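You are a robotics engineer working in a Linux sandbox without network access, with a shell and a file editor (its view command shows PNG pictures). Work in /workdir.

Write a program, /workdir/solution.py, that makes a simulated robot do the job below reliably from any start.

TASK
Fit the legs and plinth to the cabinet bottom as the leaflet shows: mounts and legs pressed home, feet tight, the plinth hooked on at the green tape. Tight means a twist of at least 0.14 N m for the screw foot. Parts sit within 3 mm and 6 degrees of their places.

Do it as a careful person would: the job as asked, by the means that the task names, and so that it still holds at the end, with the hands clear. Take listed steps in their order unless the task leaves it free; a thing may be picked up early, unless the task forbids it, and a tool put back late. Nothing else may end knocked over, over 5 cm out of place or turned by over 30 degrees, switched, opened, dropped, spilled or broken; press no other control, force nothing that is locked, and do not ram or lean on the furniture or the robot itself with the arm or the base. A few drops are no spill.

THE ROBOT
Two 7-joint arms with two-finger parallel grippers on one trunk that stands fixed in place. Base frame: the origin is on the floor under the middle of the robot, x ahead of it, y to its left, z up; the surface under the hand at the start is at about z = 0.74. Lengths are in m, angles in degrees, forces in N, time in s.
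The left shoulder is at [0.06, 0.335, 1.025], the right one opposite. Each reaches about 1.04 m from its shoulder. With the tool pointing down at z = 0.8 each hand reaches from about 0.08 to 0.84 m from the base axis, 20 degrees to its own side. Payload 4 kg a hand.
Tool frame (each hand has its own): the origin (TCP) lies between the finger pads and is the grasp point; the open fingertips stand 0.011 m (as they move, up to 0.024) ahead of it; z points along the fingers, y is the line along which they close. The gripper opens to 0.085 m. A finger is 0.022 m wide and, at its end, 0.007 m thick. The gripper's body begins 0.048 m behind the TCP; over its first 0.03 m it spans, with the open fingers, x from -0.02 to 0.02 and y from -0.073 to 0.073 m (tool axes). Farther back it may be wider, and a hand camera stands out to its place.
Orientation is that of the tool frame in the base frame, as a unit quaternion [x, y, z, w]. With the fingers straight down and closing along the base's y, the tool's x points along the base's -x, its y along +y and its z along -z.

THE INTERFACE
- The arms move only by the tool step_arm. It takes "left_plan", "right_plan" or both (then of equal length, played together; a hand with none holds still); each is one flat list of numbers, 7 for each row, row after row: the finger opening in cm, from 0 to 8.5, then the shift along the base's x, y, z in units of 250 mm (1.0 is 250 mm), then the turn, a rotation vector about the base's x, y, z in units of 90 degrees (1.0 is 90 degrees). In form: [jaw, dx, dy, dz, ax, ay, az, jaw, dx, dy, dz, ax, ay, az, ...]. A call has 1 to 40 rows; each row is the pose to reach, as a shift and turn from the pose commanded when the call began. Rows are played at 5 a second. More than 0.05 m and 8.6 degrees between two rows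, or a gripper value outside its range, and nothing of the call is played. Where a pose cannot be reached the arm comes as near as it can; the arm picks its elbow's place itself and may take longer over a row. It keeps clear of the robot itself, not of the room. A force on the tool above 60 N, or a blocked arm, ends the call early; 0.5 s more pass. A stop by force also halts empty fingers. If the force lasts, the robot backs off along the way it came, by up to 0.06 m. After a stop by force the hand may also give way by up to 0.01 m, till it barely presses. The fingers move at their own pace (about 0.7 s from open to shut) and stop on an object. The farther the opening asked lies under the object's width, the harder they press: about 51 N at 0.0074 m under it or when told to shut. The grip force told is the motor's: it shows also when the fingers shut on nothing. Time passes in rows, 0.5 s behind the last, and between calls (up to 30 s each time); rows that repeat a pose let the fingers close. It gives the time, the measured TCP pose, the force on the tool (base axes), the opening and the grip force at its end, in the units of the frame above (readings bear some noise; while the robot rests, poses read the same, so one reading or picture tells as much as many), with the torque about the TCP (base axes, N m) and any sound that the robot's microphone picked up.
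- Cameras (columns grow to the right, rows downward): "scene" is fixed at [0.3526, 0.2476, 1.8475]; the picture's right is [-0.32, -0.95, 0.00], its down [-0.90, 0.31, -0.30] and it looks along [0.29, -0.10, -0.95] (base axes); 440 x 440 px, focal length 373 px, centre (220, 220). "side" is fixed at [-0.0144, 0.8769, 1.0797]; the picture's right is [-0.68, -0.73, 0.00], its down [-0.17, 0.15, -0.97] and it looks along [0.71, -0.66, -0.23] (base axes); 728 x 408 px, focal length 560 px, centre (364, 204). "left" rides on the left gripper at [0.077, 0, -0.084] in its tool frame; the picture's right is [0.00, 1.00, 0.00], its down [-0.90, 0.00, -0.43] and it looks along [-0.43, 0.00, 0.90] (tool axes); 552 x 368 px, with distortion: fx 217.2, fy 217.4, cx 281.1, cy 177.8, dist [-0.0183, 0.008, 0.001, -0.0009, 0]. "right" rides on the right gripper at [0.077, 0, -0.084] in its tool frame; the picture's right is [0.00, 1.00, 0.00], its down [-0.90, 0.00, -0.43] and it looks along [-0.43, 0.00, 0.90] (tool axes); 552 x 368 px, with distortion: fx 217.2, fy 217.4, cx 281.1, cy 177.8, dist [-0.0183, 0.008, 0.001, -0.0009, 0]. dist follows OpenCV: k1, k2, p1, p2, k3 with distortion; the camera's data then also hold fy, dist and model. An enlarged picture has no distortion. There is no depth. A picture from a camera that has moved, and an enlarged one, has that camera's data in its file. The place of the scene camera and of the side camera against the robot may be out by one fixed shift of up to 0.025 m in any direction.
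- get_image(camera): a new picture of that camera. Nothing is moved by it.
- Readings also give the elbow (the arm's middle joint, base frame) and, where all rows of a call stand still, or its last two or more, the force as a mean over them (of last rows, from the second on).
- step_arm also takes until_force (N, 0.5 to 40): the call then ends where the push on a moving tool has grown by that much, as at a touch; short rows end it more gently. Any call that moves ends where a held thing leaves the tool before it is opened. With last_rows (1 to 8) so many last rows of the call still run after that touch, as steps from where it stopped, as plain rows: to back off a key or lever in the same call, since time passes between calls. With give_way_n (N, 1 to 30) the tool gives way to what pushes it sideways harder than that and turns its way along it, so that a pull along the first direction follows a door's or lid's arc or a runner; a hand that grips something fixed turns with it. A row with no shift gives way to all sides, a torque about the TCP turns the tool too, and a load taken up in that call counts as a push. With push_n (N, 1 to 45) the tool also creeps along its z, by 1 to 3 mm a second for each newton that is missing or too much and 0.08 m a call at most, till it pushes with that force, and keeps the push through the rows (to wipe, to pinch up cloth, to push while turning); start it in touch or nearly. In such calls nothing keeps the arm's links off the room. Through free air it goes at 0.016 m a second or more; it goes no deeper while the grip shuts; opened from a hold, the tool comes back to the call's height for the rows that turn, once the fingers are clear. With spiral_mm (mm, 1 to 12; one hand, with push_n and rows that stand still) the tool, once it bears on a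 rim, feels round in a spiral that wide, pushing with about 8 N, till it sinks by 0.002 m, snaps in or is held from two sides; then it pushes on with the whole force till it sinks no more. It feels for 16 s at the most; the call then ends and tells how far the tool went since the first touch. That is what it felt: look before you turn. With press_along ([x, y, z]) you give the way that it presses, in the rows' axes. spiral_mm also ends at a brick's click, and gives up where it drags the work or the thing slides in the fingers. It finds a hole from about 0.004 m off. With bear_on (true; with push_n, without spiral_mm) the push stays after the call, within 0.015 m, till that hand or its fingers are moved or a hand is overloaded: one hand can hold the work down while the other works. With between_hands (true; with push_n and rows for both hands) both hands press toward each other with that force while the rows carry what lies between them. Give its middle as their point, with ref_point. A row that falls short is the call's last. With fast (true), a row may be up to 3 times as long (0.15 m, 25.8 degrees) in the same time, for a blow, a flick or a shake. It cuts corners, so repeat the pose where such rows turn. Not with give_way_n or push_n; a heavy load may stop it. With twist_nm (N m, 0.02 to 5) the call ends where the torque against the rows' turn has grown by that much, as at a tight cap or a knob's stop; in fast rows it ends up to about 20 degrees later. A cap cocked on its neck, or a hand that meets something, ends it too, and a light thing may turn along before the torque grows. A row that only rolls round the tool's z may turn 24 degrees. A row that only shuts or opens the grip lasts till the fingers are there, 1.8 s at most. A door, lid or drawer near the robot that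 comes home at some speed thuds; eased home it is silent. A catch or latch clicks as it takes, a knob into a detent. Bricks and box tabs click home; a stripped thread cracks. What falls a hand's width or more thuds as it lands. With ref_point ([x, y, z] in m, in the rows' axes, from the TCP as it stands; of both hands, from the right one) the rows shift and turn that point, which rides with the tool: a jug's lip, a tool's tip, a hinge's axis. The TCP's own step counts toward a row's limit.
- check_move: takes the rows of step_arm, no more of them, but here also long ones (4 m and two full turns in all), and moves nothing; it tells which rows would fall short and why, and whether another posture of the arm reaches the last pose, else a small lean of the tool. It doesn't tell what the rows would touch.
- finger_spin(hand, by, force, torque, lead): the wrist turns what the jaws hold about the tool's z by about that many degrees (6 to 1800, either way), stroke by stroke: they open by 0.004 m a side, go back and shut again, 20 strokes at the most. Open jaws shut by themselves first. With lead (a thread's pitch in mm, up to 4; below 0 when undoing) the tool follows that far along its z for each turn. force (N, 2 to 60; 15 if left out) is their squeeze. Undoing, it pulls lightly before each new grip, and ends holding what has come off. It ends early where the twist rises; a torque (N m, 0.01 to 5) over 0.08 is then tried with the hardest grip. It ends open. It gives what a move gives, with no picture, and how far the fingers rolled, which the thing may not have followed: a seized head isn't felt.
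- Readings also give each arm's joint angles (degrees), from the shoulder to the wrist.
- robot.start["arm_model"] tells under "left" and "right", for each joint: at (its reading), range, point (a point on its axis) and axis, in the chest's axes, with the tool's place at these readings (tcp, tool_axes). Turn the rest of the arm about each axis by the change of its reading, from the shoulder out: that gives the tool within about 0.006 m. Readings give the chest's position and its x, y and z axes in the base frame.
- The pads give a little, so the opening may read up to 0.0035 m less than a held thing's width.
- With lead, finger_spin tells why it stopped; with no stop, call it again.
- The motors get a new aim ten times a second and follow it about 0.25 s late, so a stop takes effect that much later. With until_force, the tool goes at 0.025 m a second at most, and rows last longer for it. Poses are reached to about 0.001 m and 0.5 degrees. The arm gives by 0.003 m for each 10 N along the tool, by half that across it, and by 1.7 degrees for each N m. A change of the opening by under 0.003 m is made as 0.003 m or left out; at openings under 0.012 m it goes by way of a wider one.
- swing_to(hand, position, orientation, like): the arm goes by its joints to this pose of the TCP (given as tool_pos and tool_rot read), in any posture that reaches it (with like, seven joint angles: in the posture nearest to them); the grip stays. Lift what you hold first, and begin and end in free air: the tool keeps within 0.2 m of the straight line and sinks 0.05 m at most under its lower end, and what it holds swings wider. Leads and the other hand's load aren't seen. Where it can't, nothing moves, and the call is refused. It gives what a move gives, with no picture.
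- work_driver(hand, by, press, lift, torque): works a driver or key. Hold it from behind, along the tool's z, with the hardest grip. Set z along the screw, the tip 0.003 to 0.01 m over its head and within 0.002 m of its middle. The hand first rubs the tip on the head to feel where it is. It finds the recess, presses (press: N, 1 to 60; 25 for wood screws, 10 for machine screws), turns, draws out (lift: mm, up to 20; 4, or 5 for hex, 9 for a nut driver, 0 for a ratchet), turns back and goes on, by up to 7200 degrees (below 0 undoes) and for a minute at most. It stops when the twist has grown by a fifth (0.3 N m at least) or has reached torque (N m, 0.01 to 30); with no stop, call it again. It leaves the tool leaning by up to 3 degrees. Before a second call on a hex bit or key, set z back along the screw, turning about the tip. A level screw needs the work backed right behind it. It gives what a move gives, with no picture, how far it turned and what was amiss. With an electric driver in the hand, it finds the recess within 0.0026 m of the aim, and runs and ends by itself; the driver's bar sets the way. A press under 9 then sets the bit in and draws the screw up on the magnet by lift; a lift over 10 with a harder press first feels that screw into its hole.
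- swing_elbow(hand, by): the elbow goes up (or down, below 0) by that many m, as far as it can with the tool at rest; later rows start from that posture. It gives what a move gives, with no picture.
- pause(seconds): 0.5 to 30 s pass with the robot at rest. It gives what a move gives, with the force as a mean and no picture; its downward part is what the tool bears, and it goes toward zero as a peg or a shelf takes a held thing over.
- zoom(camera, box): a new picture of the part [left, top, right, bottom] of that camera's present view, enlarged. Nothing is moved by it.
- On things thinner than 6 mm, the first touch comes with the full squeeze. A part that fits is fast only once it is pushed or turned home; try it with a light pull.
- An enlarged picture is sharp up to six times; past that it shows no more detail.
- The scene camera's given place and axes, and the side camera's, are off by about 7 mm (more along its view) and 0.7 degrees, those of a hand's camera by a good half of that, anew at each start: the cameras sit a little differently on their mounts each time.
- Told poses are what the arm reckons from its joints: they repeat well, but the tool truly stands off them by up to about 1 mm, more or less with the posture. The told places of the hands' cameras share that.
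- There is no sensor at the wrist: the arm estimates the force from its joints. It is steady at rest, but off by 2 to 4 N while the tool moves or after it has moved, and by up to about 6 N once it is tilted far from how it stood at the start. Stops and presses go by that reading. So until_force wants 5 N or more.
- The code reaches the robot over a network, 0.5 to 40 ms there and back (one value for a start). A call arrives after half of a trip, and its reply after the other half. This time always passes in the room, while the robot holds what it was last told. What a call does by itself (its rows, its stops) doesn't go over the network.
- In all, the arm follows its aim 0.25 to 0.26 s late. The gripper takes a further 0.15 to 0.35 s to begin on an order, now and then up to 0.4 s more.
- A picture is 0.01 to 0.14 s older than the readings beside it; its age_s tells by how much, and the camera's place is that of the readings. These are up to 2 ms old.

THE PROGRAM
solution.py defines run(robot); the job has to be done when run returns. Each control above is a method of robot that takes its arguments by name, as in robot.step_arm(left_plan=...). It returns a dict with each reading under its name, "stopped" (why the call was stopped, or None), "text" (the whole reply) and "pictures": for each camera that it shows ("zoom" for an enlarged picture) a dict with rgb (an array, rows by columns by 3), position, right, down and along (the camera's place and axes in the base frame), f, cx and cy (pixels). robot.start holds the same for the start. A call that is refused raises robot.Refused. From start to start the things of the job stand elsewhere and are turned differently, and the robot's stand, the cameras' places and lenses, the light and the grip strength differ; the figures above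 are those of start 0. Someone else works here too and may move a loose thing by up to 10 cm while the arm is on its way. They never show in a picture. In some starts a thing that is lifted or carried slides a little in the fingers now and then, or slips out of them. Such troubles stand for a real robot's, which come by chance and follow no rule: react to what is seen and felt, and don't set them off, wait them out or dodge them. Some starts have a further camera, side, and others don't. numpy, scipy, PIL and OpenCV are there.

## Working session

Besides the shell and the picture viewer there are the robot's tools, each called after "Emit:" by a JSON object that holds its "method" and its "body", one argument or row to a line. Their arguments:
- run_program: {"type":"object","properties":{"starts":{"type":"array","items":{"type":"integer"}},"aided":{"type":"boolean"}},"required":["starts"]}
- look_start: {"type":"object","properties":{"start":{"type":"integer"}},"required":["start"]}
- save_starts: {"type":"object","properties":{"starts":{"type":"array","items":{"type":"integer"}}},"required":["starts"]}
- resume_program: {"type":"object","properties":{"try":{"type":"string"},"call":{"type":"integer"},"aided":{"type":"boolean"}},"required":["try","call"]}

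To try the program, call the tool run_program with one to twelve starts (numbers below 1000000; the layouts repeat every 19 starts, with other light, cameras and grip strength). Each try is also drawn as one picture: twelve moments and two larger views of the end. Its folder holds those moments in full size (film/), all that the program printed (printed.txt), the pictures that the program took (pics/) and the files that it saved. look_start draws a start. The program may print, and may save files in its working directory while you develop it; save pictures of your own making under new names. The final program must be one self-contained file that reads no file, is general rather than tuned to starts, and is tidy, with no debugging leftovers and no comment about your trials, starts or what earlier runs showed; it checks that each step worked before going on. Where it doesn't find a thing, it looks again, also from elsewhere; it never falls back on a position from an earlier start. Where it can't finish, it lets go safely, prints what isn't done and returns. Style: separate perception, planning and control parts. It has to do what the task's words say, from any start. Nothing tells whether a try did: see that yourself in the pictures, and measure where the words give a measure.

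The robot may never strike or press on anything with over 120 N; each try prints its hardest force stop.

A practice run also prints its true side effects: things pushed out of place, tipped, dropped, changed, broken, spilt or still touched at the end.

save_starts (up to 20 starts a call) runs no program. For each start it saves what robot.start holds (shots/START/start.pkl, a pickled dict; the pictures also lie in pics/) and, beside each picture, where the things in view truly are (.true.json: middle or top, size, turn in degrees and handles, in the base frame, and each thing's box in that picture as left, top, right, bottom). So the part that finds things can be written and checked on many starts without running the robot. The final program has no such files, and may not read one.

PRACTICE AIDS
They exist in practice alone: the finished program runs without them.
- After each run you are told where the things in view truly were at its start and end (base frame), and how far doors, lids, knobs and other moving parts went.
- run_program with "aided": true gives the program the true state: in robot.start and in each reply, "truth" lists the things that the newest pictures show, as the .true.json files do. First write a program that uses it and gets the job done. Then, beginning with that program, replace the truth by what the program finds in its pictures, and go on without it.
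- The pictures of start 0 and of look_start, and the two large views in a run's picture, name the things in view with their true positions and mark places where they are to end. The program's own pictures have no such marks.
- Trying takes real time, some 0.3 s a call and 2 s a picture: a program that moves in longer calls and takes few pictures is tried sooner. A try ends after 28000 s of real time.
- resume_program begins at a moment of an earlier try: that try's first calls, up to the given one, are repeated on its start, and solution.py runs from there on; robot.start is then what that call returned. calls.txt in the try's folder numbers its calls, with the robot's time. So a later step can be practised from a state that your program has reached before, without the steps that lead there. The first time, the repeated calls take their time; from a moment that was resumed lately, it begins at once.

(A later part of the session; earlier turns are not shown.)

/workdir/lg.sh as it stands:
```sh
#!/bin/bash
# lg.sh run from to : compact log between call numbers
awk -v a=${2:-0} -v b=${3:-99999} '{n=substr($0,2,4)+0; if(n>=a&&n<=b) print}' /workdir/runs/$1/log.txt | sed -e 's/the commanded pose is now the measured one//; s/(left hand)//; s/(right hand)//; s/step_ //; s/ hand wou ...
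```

Emit:
{"method": "run_program", "body": {
  "starts": [57,58,59,60,61,62,63,64,65,66],
  "aided": true
}}

```text
start 57: the program ran to its end; ended at 773 s after 624 calls; force stops 0; side effects: legs socket4 on the floor; picture: runs/025_start57/film.png
truly, at the start (base frame, m): cabinet bottom panel middle [0.64, 0.15, 0.749], turned -90.0 degrees; plinth clip middle [0.5, -0.183, 0.747], turned 33.0 degrees; plinth clip middle [0.61, -0.228, 0.747], turned 9.0 degrees; plinth board middle [0.695, -0.312, 0.808], turned -97.0 degrees; leg mount middle [0.51, 0.44, 0.764], turned -90.0 degrees; cabinet leg middle [0.509, 0.519, 0.8], turned -142.0 degrees; screw foot middle [0.449, 0.061, 0.756], turned 10.0 degrees; leg mount middle [0.596, 0.44, 0.764], turned -90.0 degrees; cabinet leg middle [0.571, 0.549, 0.756], turned -98.0 degrees; screw foot middle [0.615, -0.139, 0.756], turned -71.0 degrees; leg mount middle [0.682, 0.44, 0.764], turned -90.0 degrees; cabinet leg middle [0.652, 0.575, 0.756], turned 74.0 degrees; screw foot middle [0.714, -0.146, 0.756], turned 179.0 degrees; leg mount middle [0.823, 0.43, 0.76], turned -95.0 degrees; cabinet leg middle [0.807, 0.611, 0.756], turned 113.0 degrees; screw foot middle [0.835, -0.146, 0.756], turned -127.0 degrees
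truly, at the end (base frame, m): cabinet bottom panel middle [0.641, 0.15, 0.749], turned -90.0 degrees; plinth clip middle [0.5, -0.183, 0.747], turned 33.0 degrees; plinth clip middle [0.61, -0.228, 0.747], turned 9.0 degrees; plinth board middle [0.695, -0.312, 0.808], turned -97.0 degrees; leg mount middle [0.557, -0.006, 0.766], turned -15.0 degrees; cabinet leg middle [0.509, 0.519, 0.8], turned -142.0 degrees; screw foot middle [0.449, 0.061, 0.756], turned 10.0 degrees; leg mount middle [0.727, -0.005, 0.766], turned -119.0 degrees; cabinet leg middle [0.571, 0.549, 0.756], turned -98.0 degrees; screw foot middle [0.615, -0.139, 0.756], turned -71.0 degrees; leg mount middle [0.726, 0.305, 0.766], turned -32.0 degrees; cabinet leg middle [0.652, 0.575, 0.756], turned 74.0 degrees; screw foot middle [0.714, -0.146, 0.756], turned 179.0 degrees; leg mount middle [0.211, 0.783, 0.026], turned -137.0 degrees; cabinet leg middle [0.807, 0.611, 0.756], turned 113.0 degrees; screw foot middle [0.835, -0.146, 0.756], turned -127.0 degrees
[170] Trouble: the mount slipped out of the fingers.
[234] Trouble: no mount is found.
[298] Trouble: no mount is found.
[362] Trouble: no mount is found.
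[426] Trouble: no mount is found.
[490] Trouble: no mount is found.
[554] Trouble: no mount is found.
[618] Trouble: no mount is found.
[620] Not done: mount at the near hole away from the tape; leg at the far hole at the tape; leg at the far hole away from the tape; leg at the near hole at the tape; leg at the near hole away from the tape; clip at the far hole at the tape; clip at the near hole at the tape; foot at the far hole at the tape; foot at the far hole away from the tape; foot at the near hole at the tape; foot at the near hole away from the tape; plinth

start 58: the program ran to its end; ended at 1249 s after 886 calls; force stops 0; side effects: none; picture: runs/025_start58/film.png
truly, at the start (base frame, m): cabinet bottom panel middle [0.667, 0.307, 0.749], turned -94.0 degrees; plinth clip middle [0.873, 0.005, 0.747], turned -112.0 degrees; plinth clip middle [0.502, 0.008, 0.747], turned -148.0 degrees; plinth board middle [0.694, -0.117, 0.808], turned -90.0 degrees; leg mount middle [0.51, 0.59, 0.764], turned -90.0 degrees; cabinet leg middle [0.519, 0.804, 0.756], turned 95.0 degrees; screw foot middle [0.501, -0.084, 0.756], turned -15.0 degrees; leg mount middle [0.596, 0.59, 0.764], turned -90.0 degrees; cabinet leg middle [0.622, 0.677, 0.756], turned -57.0 degrees; screw foot middle [0.592, -0.043, 0.756], turned 76.0 degrees; leg mount middle [0.682, 0.59, 0.764], turned -90.0 degrees; cabinet leg middle [0.619, 0.785, 0.756], turned 113.0 degrees; screw foot middle [0.694, 0.009, 0.756], turned -95.0 degrees; leg mount middle [0.9, 0.671, 0.76], turned -125.0 degrees; cabinet leg middle [0.741, 0.699, 0.756], turned -158.0 degrees; screw foot middle [0.703, -0.214, 0.756], turned -100.0 degrees
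truly, at the end (base frame, m): cabinet bottom panel middle [0.666, 0.308, 0.749], turned -93.0 degrees; plinth clip middle [0.741, 0.139, 0.793], turned -93.0 degrees; plinth clip middle [0.572, 0.149, 0.793], turned -94.0 degrees; plinth board middle [0.654, 0.111, 0.82], turned -94.0 degrees; leg mount middle [0.76, 0.458, 0.766], turned 40.0 degrees; cabinet leg middle [0.572, 0.159, 0.823], turned 135.0 degrees; screw foot middle [0.572, 0.159, 0.889], turned -92.0 degrees; leg mount middle [0.742, 0.148, 0.766], turned -108.0 degrees; cabinet leg middle [0.742, 0.148, 0.823], turned 86.0 degrees; screw foot middle [0.76, 0.458, 0.889], turned 118.0 degrees; leg mount middle [0.591, 0.468, 0.766], turned 128.0 degrees; cabinet leg middle [0.76, 0.458, 0.823], turned 120.0 degrees; screw foot middle [0.742, 0.148, 0.889], turned -88.0 degrees; leg mount middle [0.572, 0.159, 0.766], turned 111.0 degrees; cabinet leg middle [0.591, 0.468, 0.823], turned 102.0 degrees; screw foot middle [0.591, 0.468, 0.889], turned 180.0 degrees
[127] Trouble: the mount slipped out of the fingers.
[149] Trouble: the mount slipped out of the fingers.
[205] Trouble: the mount is not where it was.
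[317] Trouble: the leg slipped out of the fingers.
[344] Trouble: the leg slipped out of the fingers.
[406] Trouble: the leg slipped out of the fingers.
[518] Trouble: the clip slipped out of the fingers.
[545] Trouble: the clip slipped out of the fingers.
[556] Trouble: the left hand finds no way.
[562] Trouble: the left hand finds no way.
[625] Trouble: the left hand finds no way.
[631] Trouble: the left hand finds no way.
[644] Trouble: there is no way to take the clip to its place.

start 59: the program ran to its end; ended at 1337 s after 1035 calls; force stops 0; side effects: legs clip2 on the floor; picture: runs/025_start59/film.png
truly, at the start (base frame, m): cabinet bottom panel middle [0.652, 0.27, 0.749], turned -92.0 degrees; plinth clip middle [0.505, -0.099, 0.747], turned -176.0 degrees; plinth clip middle [0.652, -0.087, 0.747], turned 5.0 degrees; plinth board middle [0.71, -0.225, 0.808], turned -91.0 degrees; leg mount middle [0.51, 0.54, 0.764], turned -90.0 degrees; cabinet leg middle [0.507, 0.625, 0.756], turned -171.0 degrees; screw foot middle [0.451, 0.027, 0.756], turned 21.0 degrees; leg mount middle [0.596, 0.54, 0.764], turned -90.0 degrees; cabinet leg middle [0.55, 0.721, 0.756], turned -23.0 degrees; screw foot middle [0.547, -0.018, 0.756], turned -123.0 degrees; leg mount middle [0.682, 0.54, 0.764], turned -90.0 degrees; cabinet leg middle [0.675, 0.63, 0.8], turned 174.0 degrees; screw foot middle [0.693, -0.007, 0.756], turned -95.0 degrees; leg mount middle [0.796, 0.586, 0.76], turned -80.0 degrees; cabinet leg middle [0.75, 0.687, 0.756], turned -14.0 degrees; screw foot middle [0.738, -0.153, 0.756], turned 2.0 degrees
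truly, at the end (base frame, m): cabinet bottom panel middle [0.652, 0.267, 0.749], turned -92.0 degrees; plinth clip middle [0.731, 0.099, 0.793], turned -93.0 degrees; plinth clip middle [0.46, -0.432, 0.007], turned -132.0 degrees; plinth board middle [0.71, -0.225, 0.808], turned -91.0 degrees; leg mount middle [0.744, 0.418, 0.766], turned 2.0 degrees; cabinet leg middle [0.574, 0.425, 0.823], turned 89.0 degrees; screw foot middle [0.451, 0.027, 0.756], turned 21.0 degrees; leg mount middle [0.731, 0.108, 0.766], turned -14.0 degrees; cabinet leg middle [0.561, 0.116, 0.823], turned 57.0 degrees; screw foot middle [0.547, -0.018, 0.756], turned -123.0 degrees; leg mount middle [0.561, 0.116, 0.766], turned -108.0 degrees; cabinet leg middle [0.731, 0.108, 0.823], turned 157.0 degrees; screw foot middle [0.693, -0.007, 0.756], turned -95.0 degrees; leg mount middle [0.574, 0.425, 0.766], turned 98.0 degrees; cabinet leg middle [0.744, 0.418, 0.823], turned 82.0 degrees; screw foot middle [0.738, -0.153, 0.756], turned 2.0 degrees
[70] Trouble: the mount slipped out of the fingers.
[120] Trouble: the mount slipped out of the fingers.
[399] Trouble: the clip slipped out of the fingers.
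[560] Trouble: no clip is found.
[627] Trouble: no clip is found.
[694] Trouble: no clip is found.
[761] Trouble: no clip is found.
[828] Trouble: no clip is found.
[895] Trouble: no clip is found.
[962] Trouble: no clip is found.
[1029] Trouble: no clip is found.
[1031] Not done: clip at the near hole at the tape; foot at the far hole at the tape; foot at the far hole away from the tape; foot at the near hole at the tape; foot at the near hole away from the tape; plinth

start 60: the program ran to its end; ended at 1293 s after 871 calls; force stops 0; side effects: none; picture: runs/025_start60/film.png
truly, at the start (base frame, m): cabinet bottom panel middle [0.648, 0.161, 0.749], turned -86.0 degrees; plinth clip middle [0.487, -0.202, 0.747], turned -17.0 degrees; plinth clip middle [0.889, -0.135, 0.747], turned -155.0 degrees; plinth board middle [0.688, -0.285, 0.808], turned -89.0 degrees; leg mount middle [0.51, 0.44, 0.764], turned -90.0 degrees; cabinet leg middle [0.569, 0.531, 0.756], turned 21.0 degrees; screw foot middle [0.506, -0.12, 0.756], turned -86.0 degrees; leg mount middle [0.596, 0.44, 0.764], turned -90.0 degrees; cabinet leg middle [0.533, 0.633, 0.756], turned 33.0 degrees; screw foot middle [0.672, -0.185, 0.756], turned -83.0 degrees; leg mount middle [0.73, 0.484, 0.76], turned -17.0 degrees; cabinet leg middle [0.712, 0.589, 0.756], turned -109.0 degrees; screw foot middle [0.771, -0.147, 0.756], turned 18.0 degrees; leg mount middle [0.876, 0.469, 0.76], turned 177.0 degrees; cabinet leg middle [0.824, 0.632, 0.756], turned 78.0 degrees; screw foot middle [0.592, -0.384, 0.756], turned -176.0 degrees
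truly, at the end (base frame, m): cabinet bottom panel middle [0.649, 0.161, 0.749], turned -85.0 degrees; plinth clip middle [0.577, -0.01, 0.793], turned -86.0 degrees; plinth clip middle [0.747, 0.004, 0.793], turned -86.0 degrees; plinth board middle [0.665, -0.038, 0.82], turned -85.0 degrees; leg mount middle [0.721, 0.323, 0.766], turned -22.0 degrees; cabinet leg middle [0.721, 0.323, 0.823], turned 95.0 degrees; screw foot middle [0.721, 0.323, 0.889], turned -36.0 degrees; leg mount middle [0.746, 0.014, 0.766], turned -118.0 degrees; cabinet leg middle [0.746, 0.014, 0.823], turned 104.0 degrees; screw foot middle [0.577, 0.0, 0.889], turned -166.0 degrees; leg mount middle [0.577, 0.0, 0.766], turned 148.0 degrees; cabinet leg middle [0.577, 0.0, 0.823], turned 66.0 degrees; screw foot middle [0.746, 0.014, 0.889], turned 38.0 degrees; leg mount middle [0.551, 0.309, 0.766], turned 45.0 degrees; cabinet leg middle [0.551, 0.309, 0.823], turned 63.0 degrees; screw foot middle [0.551, 0.309, 0.889], turned 127.0 degrees
[104] Trouble: the mount slipped out of the fingers.
[219] Trouble: the leg slipped out of the fingers.
[263] Trouble: the leg slipped out of the fingers.
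[417] Trouble: the leg slipped out of the fingers.
[492] Trouble: the clip slipped out of the fingers.
[548] Trouble: the clip slipped out of the fingers.
[571] Trouble: the clip slipped out of the fingers.
[666] Trouble: the foot slipped out of the fingers.

start 61: the program ran to its end; ended at 1333 s after 1047 calls; force stops 0; side effects: legs leg3 on the floor; picture: runs/025_start61/film.png
truly, at the start (base frame, m): cabinet bottom panel middle [0.604, 0.159, 0.749], turned -84.0 degrees; plinth clip middle [0.531, -0.245, 0.747], turned -49.0 degrees; plinth clip middle [0.517, -0.404, 0.747], turned 1.0 degrees; plinth board middle [0.716, -0.305, 0.808], turned -91.0 degrees; leg mount middle [0.51, 0.44, 0.764], turned -90.0 degrees; cabinet leg middle [0.481, 0.586, 0.756], turned 104.0 degrees; screw foot middle [0.453, -0.142, 0.756], turned -157.0 degrees; leg mount middle [0.596, 0.44, 0.764], turned -90.0 degrees; cabinet leg middle [0.604, 0.584, 0.756], turned -103.0 degrees; screw foot middle [0.681, -0.226, 0.756], turned -135.0 degrees; leg mount middle [0.682, 0.44, 0.764], turned -90.0 degrees; cabinet leg middle [0.779, 0.643, 0.756], turned -20.0 degrees; screw foot middle [0.752, -0.133, 0.756], turned -28.0 degrees; leg mount middle [0.859, 0.471, 0.76], turned 147.0 degrees; cabinet leg middle [0.738, 0.541, 0.756], turned 143.0 degrees; screw foot middle [0.856, -0.156, 0.756], turned -93.0 degrees
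truly, at the end (base frame, m): cabinet bottom panel middle [0.604, 0.159, 0.749], turned -84.0 degrees; plinth clip middle [0.531, -0.245, 0.747], turned -49.0 degrees; plinth clip middle [0.517, -0.404, 0.747], turned 1.0 degrees; plinth board middle [0.716, -0.305, 0.808], turned -91.0 degrees; leg mount middle [0.536, -0.004, 0.766], turned -113.0 degrees; cabinet leg middle [0.705, 0.014, 0.823], turned 80.0 degrees; screw foot middle [0.453, -0.142, 0.756], turned -157.0 degrees; leg mount middle [0.705, 0.014, 0.766], turned 6.0 degrees; cabinet leg middle [0.536, -0.004, 0.823], turned 21.0 degrees; screw foot middle [0.681, -0.226, 0.756], turned -135.0 degrees; leg mount middle [0.671, 0.322, 0.766], turned -128.0 degrees; cabinet leg middle [-0.042, 0.472, 0.016], turned 48.0 degrees; screw foot middle [0.752, -0.133, 0.756], turned -28.0 degrees; leg mount middle [0.502, 0.304, 0.766], turned 164.0 degrees; cabinet leg middle [0.671, 0.322, 0.823], turned 96.0 degrees; screw foot middle [0.856, -0.156, 0.756], turned -93.0 degrees
[151] Trouble: the mount is not where it was.
[173] Trouble: the mount slipped out of the fingers.
[346] Trouble: the leg slipped out of the fingers.
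[490] Trouble: the leg does not go on.
[596] Trouble: no leg is found.
[660] Trouble: no leg is found.
[721] Trouble: the leg is not where it was.
[785] Trouble: no leg is found.
[849] Trouble: no leg is found.
[913] Trouble: no leg is found.
[977] Trouble: no leg is found.
[1041] Trouble: no leg is found.
[1043] Not done: leg at the near hole away from the tape; clip at the far hole at the tape; clip at the near hole at the tape; foot at the far hole at the tape; foot at the far hole away from the tape; foot at the near hole at the tape; foot at the near hole away from the tape; plinth

start 62: the program ran to its end; ended at 2071 s after 1561 calls; force stops 0; side effects: none; picture: runs/025_start62/film.png
truly, at the start (base frame, m): cabinet bottom panel middle [0.654, 0.118, 0.749], turned -91.0 degrees; plinth clip middle [0.496, -0.326, 0.747], turned 5.0 degrees; plinth clip middle [0.791, -0.267, 0.747], turned 7.0 degrees; plinth board middle [0.681, -0.333, 0.808], turned -93.0 degrees; leg mount middle [0.49, 0.392, 0.764], turned -91.0 degrees; cabinet leg middle [0.522, 0.53, 0.756], turned 34.0 degrees; screw foot middle [0.56, -0.203, 0.756], turned -83.0 degrees; leg mount middle [0.576, 0.391, 0.764], turned -91.0 degrees; cabinet leg middle [0.691, 0.473, 0.756], turned 178.0 degrees; screw foot middle [0.696, -0.444, 0.756], turned -119.0 degrees; leg mount middle [0.662, 0.389, 0.764], turned -91.0 degrees; cabinet leg middle [0.666, 0.621, 0.756], turned 88.0 degrees; screw foot middle [0.669, -0.159, 0.756], turned -17.0 degrees; leg mount middle [0.826, 0.424, 0.76], turned 85.0 degrees; cabinet leg middle [0.925, 0.448, 0.756], turned 67.0 degrees; screw foot middle [0.768, -0.185, 0.756], turned -64.0 degrees
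truly, at the end (base frame, m): cabinet bottom panel middle [0.655, 0.117, 0.749], turned -90.0 degrees; plinth clip middle [0.739, -0.049, 0.793], turned -90.0 degrees; plinth clip middle [0.569, -0.048, 0.793], turned -91.0 degrees; plinth board middle [0.654, -0.082, 0.82], turned -90.0 degrees; leg mount middle [0.571, 0.272, 0.766], turned -135.0 degrees; cabinet leg middle [0.739, -0.039, 0.823], turned 86.0 degrees; screw foot middle [0.741, 0.271, 0.889], turned -38.0 degrees; leg mount middle [0.741, 0.271, 0.766], turned -152.0 degrees; cabinet leg middle [0.569, -0.038, 0.823], turned 125.0 degrees; screw foot middle [0.571, 0.272, 0.889], turned 176.0 degrees; leg mount middle [0.569, -0.038, 0.766], turned -16.0 degrees; cabinet leg middle [0.571, 0.272, 0.823], turned -71.0 degrees; screw foot middle [0.569, -0.038, 0.889], turned 56.0 degrees; leg mount middle [0.739, -0.039, 0.766], turned 54.0 degrees; cabinet leg middle [0.741, 0.271, 0.823], turned 159.0 degrees; screw foot middle [0.739, -0.039, 0.889], turned -52.0 degrees
[227] Trouble: the leg slipped out of the fingers.
[282] Trouble: the leg's threaded end is not made out.
[335] Trouble: the leg's threaded end is not made out.
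[389] Trouble: the leg's threaded end is not made out.
[434] Trouble: the leg slipped out of the fingers.
[488] Trouble: the leg's threaded end is not made out.
[578] Trouble: the leg's threaded end is not made out.
[633] Trouble: the leg's threaded end is not made out.
[686] Trouble: the leg's threaded end is not made out.
[740] Trouble: the leg's threaded end is not made out.
[794] Trouble: the leg's threaded end is not made out.
[849] Trouble: the leg's threaded end is not made out.
[902] Trouble: the leg's threaded end is not made out.
[1095] Trouble: the clip slipped out of the fingers.
[1118] Trouble: the clip slipped out of the fingers.
[1206] Trouble: the foot slipped out of the fingers.
[1281] Trouble: the foot slipped out of the fingers.
[1303] Trouble: the foot slipped out of the fingers.
[1404] Trouble: the foot slipped out of the fingers.

start 63: the program ran to its end; ended at 1253 s after 870 calls; force stops 0; side effects: none; picture: runs/025_start63/film.png
truly, at the start (base frame, m): cabinet bottom panel middle [0.636, 0.248, 0.749], turned -88.0 degrees; plinth clip middle [0.665, -0.298, 0.747], turned 179.0 degrees; plinth clip middle [0.675, -0.114, 0.747], turned -5.0 degrees; plinth board middle [0.664, -0.196, 0.808], turned -91.0 degrees; leg mount middle [0.542, 0.537, 0.764], turned -90.0 degrees; cabinet leg middle [0.48, 0.644, 0.756], turned -107.0 degrees; screw foot middle [0.496, -0.11, 0.756], turned 43.0 degrees; leg mount middle [0.628, 0.537, 0.764], turned -90.0 degrees; cabinet leg middle [0.547, 0.681, 0.756], turned -89.0 degrees; screw foot middle [0.584, -0.04, 0.756], turned -97.0 degrees; leg mount middle [0.714, 0.537, 0.764], turned -90.0 degrees; cabinet leg middle [0.623, 0.694, 0.756], turned -50.0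 degrees; screw foot middle [0.701, -0.038, 0.756], turned -93.0 degrees; leg mount middle [0.8, 0.537, 0.764], turned -90.0 degrees; cabinet leg middle [0.832, 0.735, 0.756], turned -164.0 degrees; screw foot middle [0.817, -0.05, 0.756], turned -120.0 degrees
truly, at the end (base frame, m): cabinet bottom panel middle [0.635, 0.245, 0.749], turned -89.0 degrees; plinth clip middle [0.724, 0.083, 0.793], turned -88.0 degrees; plinth clip middle [0.554, 0.079, 0.793], turned -91.0 degrees; plinth board middle [0.664, -0.196, 0.808], turned -91.0 degrees; leg mount middle [0.716, 0.402, 0.766], turned -134.0 degrees; cabinet leg middle [0.716, 0.402, 0.823], turned 106.0 degrees; screw foot middle [0.724, 0.092, 0.889], turned 74.0 degrees; leg mount middle [0.554, 0.088, 0.766], turned -28.0 degrees; cabinet leg middle [0.554, 0.088, 0.823], turned 61.0 degrees; screw foot middle [0.554, 0.088, 0.889], turned -20.0 degrees; leg mount middle [0.724, 0.092, 0.766], turned -105.0 degrees; cabinet leg middle [0.724, 0.092, 0.823], turned 91.0 degrees; screw foot middle [0.724, 0.104, 0.922], turned 3.0 degrees; leg mount middle [0.546, 0.398, 0.766], turned -178.0 degrees; cabinet leg middle [0.546, 0.398, 0.823], turned 76.0 degrees; screw foot middle [0.716, 0.402, 0.889], turned -88.0 degrees
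[396] Trouble: the foot slipped out of the fingers.
[443] Trouble: the foot slipped out of the fingers.
[546] Trouble: the foot slipped out of the fingers.
[595] Trouble: the foot slipped out of the fingers.
[617] Trouble: the foot slipped out of the fingers.
[639] Trouble: the foot slipped out of the fingers.
[663] Trouble: the foot slipped out of the fingers.
[730] Trouble: no foot is found.
[797] Trouble: no foot is found.
[864] Trouble: no foot is found.
[866] Not done: foot at the near hole away from the tape; plinth

start 64: the program ran to its end; ended at 1023 s after 809 calls; force stops 0; side effects: legs socket3 on the floor; picture: runs/025_start64/film.png
truly, at the start (base frame, m): cabinet bottom panel middle [0.657, 0.163, 0.749], turned -88.0 degrees; plinth clip middle [0.612, -0.211, 0.747], turned 60.0 degrees; plinth clip middle [0.565, -0.122, 0.747], turned 33.0 degrees; plinth board middle [0.675, -0.289, 0.808], turned -92.0 degrees; leg mount middle [0.508, 0.432, 0.764], turned -90.0 degrees; cabinet leg middle [0.576, 0.629, 0.756], turned -129.0 degrees; screw foot middle [0.48, -0.16, 0.756], turned -97.0 degrees; leg mount middle [0.594, 0.432, 0.764], turned -90.0 degrees; cabinet leg middle [0.548, 0.499, 0.8], turned -98.0 degrees; screw foot middle [0.852, -0.167, 0.756], turned 23.0 degrees; leg mount middle [0.685, 0.484, 0.76], turned 122.0 degrees; cabinet leg middle [0.677, 0.602, 0.756], turned -76.0 degrees; screw foot middle [0.713, -0.14, 0.756], turned -102.0 degrees; leg mount middle [0.871, 0.43, 0.76], turned 1.0 degrees; cabinet leg middle [0.844, 0.556, 0.756], turned -130.0 degrees; screw foot middle [0.613, -0.395, 0.756], turned 105.0 degrees
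truly, at the end (base frame, m): cabinet bottom panel middle [0.657, 0.162, 0.749], turned -88.0 degrees; plinth clip middle [0.612, -0.211, 0.747], turned 60.0 degrees; plinth clip middle [0.565, -0.122, 0.747], turned 33.0 degrees; plinth board middle [0.675, -0.289, 0.808], turned -92.0 degrees; leg mount middle [0.737, 0.321, 0.766], turned -41.0 degrees; cabinet leg middle [0.576, 0.629, 0.756], turned -129.0 degrees; screw foot middle [0.48, -0.16, 0.756], turned -97.0 degrees; leg mount middle [0.748, 0.011, 0.766], turned 106.0 degrees; cabinet leg middle [0.548, 0.499, 0.8], turned -98.0 degrees; screw foot middle [0.852, -0.167, 0.756], turned 23.0 degrees; leg mount middle [0.446, 0.678, 0.021], turned 160.0 degrees; cabinet leg middle [0.677, 0.602, 0.756], turned -76.0 degrees; screw foot middle [0.713, -0.14, 0.756], turned -102.0 degrees; leg mount middle [0.578, 0.004, 0.766], turned -132.0 degrees; cabinet leg middle [0.844, 0.556, 0.756], turned -130.0 degrees; screw foot middle [0.613, -0.395, 0.756], turned 105.0 degrees
[71] Trouble: the mount slipped out of the fingers.
[99] Trouble: the mount is not where it was.
[181] Trouble: the mount slipped out of the fingers.
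[355] Trouble: no mount is found.
[419] Trouble: no mount is found.
[483] Trouble: no mount is found.
[547] Trouble: no mount is found.
[611] Trouble: no mount is found.
[675] Trouble: no mount is found.
[739] Trouble: no mount is found.
[803] Trouble: no mount is found.
[805] Not done: mount at the near hole away from the tape; leg at the far hole at the tape; leg at the far hole away from the tape; leg at the near hole at the tape; leg at the near hole away from the tape; clip at the far hole at the tape; clip at the near hole at the tape; foot at the far hole at the tape; foot at the far hole away from the tape; foot at the near hole at the tape; foot at the near hole away from the tape; plinth

start 65: the program ran to its end; ended at 2565 s after 1751 calls; force stops 0; side effects: none; picture: runs/025_start65/film.png
truly, at the start (base frame, m): cabinet bottom panel middle [0.652, 0.237, 0.749], turned -89.0 degrees; plinth clip middle [0.56, -0.115, 0.747], turned 0.0 degrees; plinth clip middle [0.627, -0.316, 0.747], turned 66.0 degrees; plinth board middle [0.634, -0.203, 0.808], turned -92.0 degrees; leg mount middle [0.501, 0.524, 0.764], turned -86.0 degrees; cabinet leg middle [0.595, 0.711, 0.756], turned -134.0 degrees; screw foot middle [0.473, -0.097, 0.756], turned 49.0 degrees; leg mount middle [0.587, 0.53, 0.764], turned -86.0 degrees; cabinet leg middle [0.641, 0.696, 0.756], turned -145.0 degrees; screw foot middle [0.442, 0.001, 0.756], turned 98.0 degrees; leg mount middle [0.672, 0.536, 0.764], turned -86.0 degrees; cabinet leg middle [0.724, 0.653, 0.756], turned 44.0 degrees; screw foot middle [0.628, -0.042, 0.756], turned -100.0 degrees; leg mount middle [0.836, 0.624, 0.76], turned 30.0 degrees; cabinet leg middle [0.805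, 0.743, 0.756], turned -30.0 degrees; screw foot middle [0.717, -0.05, 0.756], turned 18.0 degrees
truly, at the end (base frame, m): cabinet bottom panel middle [0.629, 0.228, 0.749], turned -84.0 degrees; plinth clip middle [0.56, -0.115, 0.747], turned 0.0 degrees; plinth clip middle [0.627, -0.316, 0.747], turned 66.0 degrees; plinth board middle [0.634, -0.203, 0.808], turned -92.0 degrees; leg mount middle [0.642, 0.483, 0.766], turned -97.0 degrees; cabinet leg middle [0.595, 0.711, 0.756], turned -134.0 degrees; screw foot middle [0.473, -0.097, 0.756], turned 49.0 degrees; leg mount middle [0.73, 0.083, 0.766], turned 27.0 degrees; cabinet leg middle [0.641, 0.696, 0.756], turned -145.0 degrees; screw foot middle [0.442, 0.001, 0.756], turned 98.0 degrees; leg mount middle [0.697, 0.392, 0.766], turned 153.0 degrees; cabinet leg middle [0.724, 0.653, 0.756], turned 44.0 degrees; screw foot middle [0.628, -0.042, 0.756], turned -100.0 degrees; leg mount middle [0.561, 0.065, 0.766], turned -103.0 degrees; cabinet leg middle [0.805, 0.743, 0.756], turned -30.0 degrees; screw foot middle [0.717, -0.05, 0.756], turned 18.0 degrees
[74] Trouble: the mount slipped out of the fingers.
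[96] Trouble: the mount slipped out of the fingers.
[117] Trouble: the mount slipped out of the fingers.
[166] Trouble: the mount slipped out of the fingers.
[188] Trouble: the mount slipped out of the fingers.
[273] Trouble: the mount slipped out of the fingers.
[325] Trouble: the mount slipped out of the fingers.
[353] Trouble: the mount is not where it was.
[371] Trouble: the fingers did not find the part.
[389] Trouble: the fingers did not find the part.
[659] Trouble: no grasp of the mount suits its place.
[830] Trouble: the mount is not where it was.
[968] Trouble: the mount is not where it was.
[1222] Trouble: no grasp of the mount suits its place.
[1382] Trouble: the mount is not where it was.
[1466] Trouble: the mount is not where it was.
[1550] Trouble: the mount is not where it was.
[1661] Trouble: the mount is not where it was.
[1745] Trouble: the mount is not where it was.
[1747] Not done: mount at the near hole away from the tape; leg at the far hole at the tape; leg at the far hole away from the tape; leg at the near hole at the tape; leg at the near hole away from the tape; clip at the far hole at the tape; clip at the near hole at the tape; foot at the far hole at the tape; foot at the far hole away from the tape; foot at the near hole at the tape; foot at the near hole away from the tape; plinth

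start 66: the program ran to its end; ended at 1000 s after 678 calls; force stops 0; side effects: none; picture: runs/025_start66/film.png
truly, at the start (base frame, m): cabinet bottom panel middle [0.671, 0.173, 0.749], turned -91.0 degrees; plinth clip middle [0.483, -0.034, 0.747], turned -90.0 degrees; plinth clip middle [0.716, -0.217, 0.747], turned 35.0 degrees; plinth board middle [0.642, -0.338, 0.808], turned -113.0 degrees; leg mount middle [0.51, 0.44, 0.764], turned -90.0 degrees; cabinet leg middle [0.491, 0.559, 0.756], turned 63.0 degrees; screw foot middle [0.596, -0.115, 0.756], turned 91.0 degrees; leg mount middle [0.596, 0.44, 0.764], turned -90.0 degrees; cabinet leg middle [0.55, 0.616, 0.756], turned -96.0 degrees; screw foot middle [0.495, -0.133, 0.756], turned 58.0 degrees; leg mount middle [0.682, 0.44, 0.764], turned -90.0 degrees; cabinet leg middle [0.763, 0.645, 0.756], turned -145.0 degrees; screw foot middle [0.697, -0.123, 0.756], turned -69.0 degrees; leg mount middle [0.768, 0.44, 0.764], turned -90.0 degrees; cabinet leg middle [0.686, 0.515, 0.756], turned 10.0 degrees; screw foot middle [0.873, -0.128, 0.756], turned -137.0 degrees
truly, at the end (base frame, m): cabinet bottom panel middle [0.666, 0.167, 0.749], turned -91.0 degrees; plinth clip middle [0.748, 0.001, 0.793], turned -90.0 degrees; plinth clip middle [0.578, 0.003, 0.793], turned -91.0 degrees; plinth board middle [0.663, -0.032, 0.82], turned -91.0 degrees; leg mount middle [0.753, 0.321, 0.766], turned 27.0 degrees; cabinet leg middle [0.753, 0.321, 0.823], turned 115.0 degrees; screw foot middle [0.578, 0.013, 0.889], turned 104.0 degrees; leg mount middle [0.748, 0.011, 0.766], turned -121.0 degrees; cabinet leg middle [0.748, 0.011, 0.823], turned -139.0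 degrees; screw foot middle [0.753, 0.321, 0.889], turned 102.0 degrees; leg mount middle [0.578, 0.013, 0.766], turned -120.0 degrees; cabinet leg middle [0.583, 0.323, 0.823], turned -72.0 degrees; screw foot middle [0.583, 0.323, 0.889], turned 10.0 degrees; leg mount middle [0.583, 0.323, 0.766], turned 178.0 degrees; cabinet leg middle [0.578, 0.013, 0.823], turned 71.0 degrees; screw foot middle [0.748, 0.011, 0.889], turned -93.0 degrees
[337] Trouble: the leg slipped out of the fingers.
[433] Trouble: the clip slipped out of the fingers.
[598] Trouble: the foot slipped out of the fingers.
```

```bash
cd /workdir; for s in 57 58 59 60 61 62 63 64 65 66; do echo -n "S$s: "; grep -h 'DROP' runs/025_start$s/log.txt | sed 's/\[ *\([0-9]*\) *[0-9.]*\] DROP/\1/; s/\.[0-9]*//g; s/  */ /g' | tr '\n' ';'; echo; done; grep -h TUMBLED runs/025*/log.txt | sed 's/  */ /g' | cut -c1-130 | head -50
```

```text
S57: 169 mount [456 474 914 ];
S58: 126 mount [597 210 829];148 mount [601 226 837];316 leg [672 375 904];343 leg [534 783 846];405 leg [528 770 850];517 clip [567 52 925];544 clip [871 32 919];
S59: 69 mount [729 168 828];119 mount [553 509 827 ];398 clip [630 -71 960];
S60: 103 mount [653 308 827];218 leg [558 593 851];262 leg [647 217 901 ];416 leg [771 588 853];491 clip [502 -75 960];547 clip [496 -32 904];570 clip [816 -92 870];
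S61: 172 mount [644 343 863];345 leg [527 170 838];
S62: 226 leg [700 421 850];433 leg [609 144 903];1094 clip [579 104 940];1117 clip [519 17 850];1205 foot [ 683 -118 874];1280 foot [ 689 -302 934];1302 foot [ 706 -192 975];
S63: 395 foot [698 -36 910];545 foot [ 731 -108 972 ];594 foot [745 -89 976];616 foot [ 936 -196 903];638 foot [819 81 931];662 foot [726 126 974];
S64: 70 mount [736 250 861];180 mount [537 96 857];
S65: 73 mount [800 336 828];95 mount [786 311 860];116 mount [695 117 829];165 mount [749 271 857];187 mount [727 210 865];272 mount [722 275 874 ];324 mount [691 301 868];
S66: 336 leg [743 625 885];432 clip [761 105 963];597 foot [710 192 967];
[ 205 301.3] TUMBLED mount 4 None cpu 2.1
[ 528 779.0] TUMBLED clip 4 sup 1.01 moved [-0.5 1.7 6.7] err [-0.5 -0.6 -0.2] tilt 18.1/162 yaw 3.0/4.0 cpu 2.2
[ 746 1101.8] TUMBLED foot 4 sup 1.07 moved [ 6.9 -8. 1.6] err [ 0.4 -0.5 1.2] tilt 179.3/180 yaw -57.4/68.0 cpu 1.9
[ 239 324.9] TUMBLED mount 4 sup 0.90 moved [ 1.2 -11. 11.6] err [0.2 0.5 0.8] tilt 71.5/73 yaw 96.4/62.0 cpu 2.1
[ 255 349.8] TUMBLED leg 4 sup 1.11 moved [-9. -6.1 23.4] err [ 0.7 -0.8 0.3] tilt 80.9/81 yaw 79.2/157.0 cpu 2.1
[ 316 415.9] TUMBLED leg 4 sup 0.99 moved [ 0.1 -0.1 0.1] err [ 0.6 -0.9 -0.6] tilt 89.7/90 yaw -2.3/88.0 cpu 1.9
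[ 389 487.3] TUMBLED leg 4 sup 0.97 moved [-0.2 -0.2 0.1] err [ 0.5 -0.9 -0.6] tilt 89.6/90 yaw -2.3/88.0 cpu 2.1
[ 488 621.8] TUMBLED leg 4 sup 0.97 moved [-1. -0.4 -0. ] err [ 0.3 -1. -0.8] tilt 89.7/90 yaw -2.4/88.0 cpu 2.0
[ 551 710.6] TUMBLED leg 4 sup 1.12 moved [-9. -5.9 23.3] err [ 0.7 -0.6 0.1] tilt 81.1/81 yaw 79.2/157.0 cpu 1.7
[ 606 770.9] TUMBLED leg 4 sup 1.10 moved [-9. -7.3 23.3] err [ 0.6 -0.7 0.2] tilt 80.8/81 yaw 79.2/157.0 cpu 1.9
[ 667 834.6] TUMBLED leg 4 sup 1.01 moved [-0.2 0.1 -0.1] err [ 0.5 -0.6 -0.5] tilt 90.2/90 yaw 177.7/88.0 cpu 2.6
[ 740 909.7] TUMBLED leg 4 sup 0.97 moved [-0.5 0. 0.6] err [ 0.6 -0.9 -0.4] tilt 89.7/90 yaw -2.2/88.0 cpu 2.3
[ 767 949.9] TUMBLED leg 4 sup 1.10 moved [-7.1 -0.2 24. ] err [ 1. -0.8 0.9] tilt 80.9/81 yaw 79.2/157.0 cpu 2.1
[ 822 1010.5] TUMBLED leg 4 sup 1.12 moved [-9.2 -5.9 23.1] err [ 0.5 -0.6 -0. ] tilt 81.2/81 yaw 79.1/157.0 cpu 1.9
[ 883 1074.8] TUMBLED leg 4 sup 1.00 moved [-0.2 0.3 -0.4] err [ 0.6 -0.9 -0.8] tilt 89.4/90 yaw -2.3/88.0 cpu 1.8
[ 983 1187.0] TUMBLED leg 4 sup 0.98 moved [-0.2 -0. 0.6] err [ 0.4 -0.2 -0.2] tilt 89.8/90 yaw 49.4/139.0 cpu 1.7
[1151 1457.1] TUMBLED clip 4 sup 1.17 moved [-1.9 2.2 12.5] err [ 0.4 -0.3 -0. ] tilt 161.0/19 yaw 179.7/180.0 cpu 2.2
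[1433 1882.6] TUMBLED foot 4 sup 1.09 moved [ 8.2 -0.4 0.8] err [-0.3 -0.6 0.9] tilt 179.1/180 yaw -59.5/83.0 cpu 1.8
[1484 1973.5] TUMBLED foot 4 sup 1.08 moved [-23.1 22.8 0.2] err [ 0.1 -0.3 0.2] tilt 90.7/90 yaw 46.9/-43.0 cpu 1.8
[ 526 793.7] TUMBLED foot 4 sup 0.98 moved [0.1 0.6 1. ] err [-0.7 0.4 1. ] tilt 179.5/180 yaw 172.3/152.0 cpu 2.2
[ 574 868.7] TUMBLED foot 4 sup 1.02 moved [0.3 0.5 0.9] err [-0.5 -0.2 0.8] tilt 179.5/180 yaw 29.2/103.0 cpu 2.1
[ 161 227.3] TUMBLED mount 4 sup 1.03 moved [4. 3.2 2.3] err [-75.3 -2.9 -17.3] tilt 179.7/28 yaw 87.4/85.0 cpu 2.2
[ 146 209.8] TUMBLED mount 4 sup 0.99 moved [-2.5 -1. 0.5] err [ 0.2 -0.3 1.2] tilt 178.9/180 yaw -92.2/82.0 cpu 1.9
[ 253 354.6] TUMBLED mount 4 sup 0.77 moved [25.7 13.3 -0.3] err [1. 0.3 0.7] tilt 177.3/180 yaw -45.3/111.0 cpu 1.9
[ 418 609.0] TUMBLED mount 4 sup 0.82 moved [0. 0.7 0.1] err [ 0.8 -0.1 0.4] tilt 111.2/109 yaw 129.5/180.0 cpu 1.9
[ 489 719.4] TUMBLED mount 4 sup 0.90 moved [-5.3 -0.8 6.6] err [ 0.2 -0.2 0.8] tilt 110.9/109 yaw 109.6/-97.0 cpu 1.9
[ 516 765.7] TUMBLED mount 4 sup 0.80 moved [-0.2 0.1 0.3] err [-0. -0.1 1.2] tilt 110.6/109 yaw 109.4/-97.0 cpu 1.8
[ 543 807.0] TUMBLED mount 4 sup 0.81 moved [ 0.2 0.2 -0.1] err [0.2 0.1 1.1] tilt 110.6/109 yaw 109.8/-97.0 cpu 3.1
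[ 570 853.4] TUMBLED mount 4 sup 0.81 moved [-0.1 -0.1 0. ] err [ 0.1 -0. 1.1] tilt 111.0/109 yaw 109.8/-97.0 cpu 2.4
[ 597 895.5] TUMBLED mount 4 sup 0.80 moved [0.1 0.1 0.1] err [0.2 0. 1.2] tilt 110.6/109 yaw 109.8/-97.0 cpu 2.2
[ 624 938.7] TUMBLED mount 4 sup 0.84 moved [ 0.1 -0.3 -0.3] err [ 0.2 -0.2 0.9] tilt 110.5/109 yaw 109.8/-97.0 cpu 2.1
[ 651 984.1] TUMBLED mount 4 sup 0.79 moved [-0.4 0.1 0.4] err [-0.1 -0.1 1.3] tilt 111.3/109 yaw 109.4/-97.0 cpu 2.0
[ 682 1023.9] TUMBLED mount 4 sup 1.18 moved [-3.8 -0. 1.6] err [ 0.3 -0.1 1.7] tilt 179.6/180 yaw -60.5/113.0 cpu 1.9
[ 732 1109.5] TUMBLED mount 4 sup 0.79 moved [12.3 -1.9 0.1] err [0.3 0.6 0.4] tilt 109.7/109 yaw -100.8/-122.0 cpu 2.0
[ 803 1219.6] TUMBLED mount 4 sup 0.80 moved [-0.5 0.1 0.8] err [ 0.1 -0. 1.2] tilt 111.1/109 yaw 109.7/-97.0 cpu 2.0
[ 830 1260.0] TUMBLED mount 4 None cpu 1.8
[ 914 1372.7] TUMBLED mount 4 sup 0.80 moved [-0.3 0.2 0.9] err [0.2 0.2 1.4] tilt 110.7/109 yaw 109.6/-97.0 cpu 2.0
[ 941 1415.0] TUMBLED mount 4 sup 0.80 moved [-0. -0.1 0.2] err [0.2 0. 1.5] tilt 110.9/109 yaw 109.7/-97.0 cpu 1.9
[ 968 1456.1] TUMBLED mount 4 None cpu 2.0
[1052 1570.8] TUMBLED mount 4 sup 0.82 moved [-0.5 0.1 1. ] err [0.2 0.1 1.5] tilt 111.1/109 yaw 109.6/-97.0 cpu 1.8
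[1079 1612.2] TUMBLED mount 4 sup 0.79 moved [ 0. -0. -0.3] err [0.2 0.1 1.1] tilt 111.0/109 yaw 109.8/-97.0 cpu 1.7
[1106 1652.7] TUMBLED mount 4 sup 0.85 moved [-0. -0.1 -0.1] err [ 0.2 -0.1 1.1] tilt 110.7/109 yaw 109.6/-97.0 cpu 1.7
[1133 1693.2] TUMBLED mount 4 sup 0.84 moved [-0.1 0.1 -0. ] err [0.1 0. 1. ] tilt 110.3/109 yaw 109.8/-97.0 cpu 1.8
[1160 1733.0] TUMBLED mount 4 sup 0.86 moved [ 0.2 -0.1 0.1] err [ 0.2 -0.1 1.2] tilt 110.8/109 yaw 109.7/-97.0 cpu 1.9
[1187 1774.4] TUMBLED mount 4 sup 0.83 moved [-0.1 0.1 0.1] err [0.2 0. 1.3] tilt 110.7/109 yaw 109.7/-97.0 cpu 1.9
[1214 1817.2] TUMBLED mount 4 sup 0.81 moved [0.1 0.1 0. ] err [0.3 0.1 1.3] tilt 110.7/109 yaw 109.6/-97.0 cpu 1.9
[1301 1926.9] TUMBLED mount 4 sup 0.84 moved [-0.3 0.2 0.6] err [0.2 0.1 1.1] tilt 110.6/109 yaw 109.8/-97.0 cpu 1.8
[1328 1967.4] TUMBLED mount 4 sup 0.84 moved [0.1 0. 0.4] err [0.2 0.1 1.5] tilt 110.8/109 yaw 109.7/-97.0 cpu 1.8
[1355 2007.5] TUMBLED mount 4 sup 0.80 moved [-0.1 -0. -0.6] err [0.1 0. 0.9] tilt 110.8/109 yaw 109.6/-97.0 cpu 1.9
[1382 2048.1] TUMBLED mount 4 None cpu 2.0
```

```bash
cd /workdir; W=170 ./lg.sh 025_start61 340 530 | grep -v 'search \[\]' | cut -c1-170 | sed 's/panel err.*yaw [^ ]*//' | head -60
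```

```text
[ 345 480.0] l {} [528. 173.1 840.6] F [0.4, 0.4, 1.8] M [0.23, -0.22, -0.03] w 0.0441 | | heard: thud 
[ 345 480.0] DROP leg [527.3 170.9 838.2]
[ 346 481.6] l {} [528. 172.8 840.7] F [0.1, 0.2, 2.0] M [0.24, -0.26, -0.03] w 0.0218 | | heard: thud, thud 
[ 346 481.6] !! Trouble: the leg slipped out of the fingers.
[ 348 485.0] === leg 3 attempt 1
[ 356 491.9] survey  loose p c c f f f l f l missing [0, 1, 0, 0, 0] leaflet True rack True
[ 414 561.7] refind leg sup 1.13 moved [-1.6 -1.1 -0.5] err [ 0.3 1. -0.6] tilt 90.0/90 yaw 143.8/143.0
[ 415 561.7] seam 10.9 err [ 0.3 1. -0.6] tilt 90.0/90 yaw 143.8/143.0
[ 416 561.7] seam 2.0 err [ 0.3 1. -0.6] tilt 90.0/90 yaw -36.2/143.0
[ 416 561.7] plan leg [738.3 542. 755.4] L cost 1.0 lean 45 w 0.032 final True cpu 0.3
[ 420 566.7] refind leg sup 1.14 moved [ 1.3 -1.5 -1.1] err [ 1.5 -0.5 -1.7] tilt 90.0/90 yaw 143.6/143.0
[ 420 566.7] plan leg [739.5 540.5 754.3] L cost 1.3 lean 45 w 0.032 final True cpu 0.3
[ 424 569.8] refind leg sup 1.18 moved [-0.4 -0. -0.5] err [ 1.1 -0.5 -2.2] tilt 90.0/90 yaw 143.4/143.0
[ 432 582.7] held leg shift [-0.3 0.6 -1. ] turn [-0.1 -0. 0.1] err [ 0. -0.5 -0.8] tilt 0.1/0 yaw -130.5/96.0 | before err [-0.5 -1.1 -1.7] tilt 0.1/0 yaw -69.6/96.0
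[ 433 582.7] sight 3 True [-0.5 0. 0. ] 
[ 436 588.8] l {'push_n': 45} [669.3 333.2 831.8] F [-13.4, 1.5, 44.6] M [0.13, 0.22, 0.17] w 0.032 | | heard: snap 
[ 440 593.8] === leg 0 attempt 0
[ 448 603.1] survey  loose p c c f f f l f missing [0, 1, 0, 0, 0] leaflet True rack True
[ 452 610.3] refind leg sup 1.14 moved [-1.2 -1.9 -0.5] err [ 0.2 0.9 -0.5] tilt 90.0/90 yaw 77.4/-103.0
[ 453 610.3] seam 1.6 err [ 0.2 0.9 -0.5] tilt 90.0/90 yaw 77.4/-103.0
[ 454 610.3] seam 19.3 err [ 0.2 0.9 -0.5] tilt 90.0/90 yaw -102.6/-103.0
[ 454 610.3] plan leg [604.2 584.9 755.5] L cost 1.2 lean 45 w 0.032 final True cpu 0.3
[ 458 615.5] refind leg sup 1.13 moved [0.6 0.5 0.1] err [ 0.8 1.4 -0.4] tilt 90.0/90 yaw -102.7/-103.0
[ 466 627.0] held leg shift [ -0.7 -0.7 -10.3] turn [ 0.1 7.6 -0.1] err [2.7 5.6 6.8] tilt 7.6/1 yaw -129.7/51.0 | before err [-0.9 -0.2 -1. ] tilt 0.3/1 yaw 144.3/51.0
[ 467 627.0] sight 0 True [-0. 0.3 0. ] 
[ 469 629.7] l {'until_force': 7} [539.6 -2.1 852.9] F [0.1, 0.1, 3.0] M [0.32, -0.27, -0.12] w 0.032 | in row 3 : the force on the tool changed by as much as was asked; 
[ 470 646.8] l {'push_n': 10, 'spiral_mm': 3} [538.1 -2.4 853.3] F [3.5, -0.4, 9.4] M [0.18, -0.38, -0.12] w 0.032 | | the left tool went since the first touch: [-0.0013,
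[ 475 650.7] held leg shift [ 0.6 -0.2 -1.9] turn [ 0. 0. -0.] err [4.5 7.7 7.2] tilt 0.4/7 yaw 150.1/51.0 | before err [3.5 6.1 6.5] tilt 0.4/7 yaw 148.9/51.0
[ 476 650.7] sight 0 True [-0.2 -0.1 0. ] 
[ 478 653.2] l {'until_force': 7} [537.8 -3.7 853. ] F [-0.7, -0.3, 3.9] M [0.27, -0.27, 0.14] w 0.032 | in row 4 : the force on the tool changed by as much as was asked;
[ 479 670.3] l {'push_n': 10, 'spiral_mm': 5} [540.6 -8. 853.5] F [2.3, -0.3, 6.5] M [0.31, -0.32, 0.0] w 0.032 | | the left tool went since the first touch: [0.0024, -0.
[ 484 674.1] held leg shift [-0.1 -0.1 -0.3] turn [ 0. -0. -0.] err [5.2 8. 6.9] tilt 0.1/7 yaw 53.9/51.0 | before err [5.1 7.8 6.6] tilt 0.1/7 yaw 65.3/51.0
[ 485 674.1] sight 0 True [ 0.1 -0.1 0. ] 
[ 487 676.6] l {'until_force': 7} [537.5 -3. 852.9] F [-1.2, 0.8, 3.7] M [0.51, -0.25, 0.2] w 0.032 | in row 3 : the force on the tool changed by as much as was asked; th
[ 488 693.7] l {'push_n': 10, 'spiral_mm': 5} [539.3 -8.9 853.1] F [1.3, 2.1, 9.9] M [0.47, -0.43, 0.02] w 0.032 | | the left tool went since the first touch: [0.001, -0.
[ 490 695.5] !! Trouble: the leg does not go on.
[ 493 697.9] held leg shift [0.1 0. 1.1] turn [ 0. -0. -0.1] err [1.4 8.8 5.4] tilt 0.2/5 yaw -179.1/75.0 | before err [1.6 9.6 6.2] tilt 0.3/5 yaw 177.3/75.0
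[ 495 700.9] l {'until_force': 6} [536.4 153.4 825.6] F [0.0, -1.7, 2.3] M [0.4, 0.09, -0.08] w 0.032 | in row 6 : the force on the tool changed by as much as was asked; 
[ 499 707.1] === leg 0 attempt 1
[ 507 715.4] survey  loose p c c f f f l f missing [0, 1, 0, 0, 0] leaflet True rack True
[ 512 724.9] refind leg sup 1.00 moved [0.1 0.8 0.3] err [ 0.6 -0.4 0.2] tilt 0.0/0 yaw 164.0/74.0
[ 513 724.9] seam 39.7 err [ 0.6 -0.4 0.2] tilt 0.0/0 yaw 164.0/74.0
[ 514 724.9] seam 0.6 err [ 0.6 -0.4 0.2] tilt 180.0/0 yaw -16.0/74.0
[ 514 724.9] plan leg [532.6 138.6 818.2] L cost 0.1 lean 0 w 0.032 final True cpu 0.7
[ 519 732.4] refind leg sup 1.04 moved [-0.2 0.9 -0.9] err [ 0.5 0.4 -0.7] tilt 0.0/0 yaw 171.7/74.0
[ 526 742.2] held leg shift [-0.1 -0.1 -0.1] turn [-0.1 0. -0. ] err [ 0.7 1.4 -0.8] tilt 0.3/0 yaw -29.8/21.0 | before err [ 0.5 1.4 -0.9] tilt 0.2/0 yaw -31.4/21.0
[ 527 742.2] sight 0 True [-0. 0.4 -0. ] 
[ 530 748.7] l {'push_n': 45} [536.5 -4.1 861.5] F [-10.9, 10.1, 44.0] M [0.31, 0.49, 0.03] w 0.032 | | heard: snap 
```

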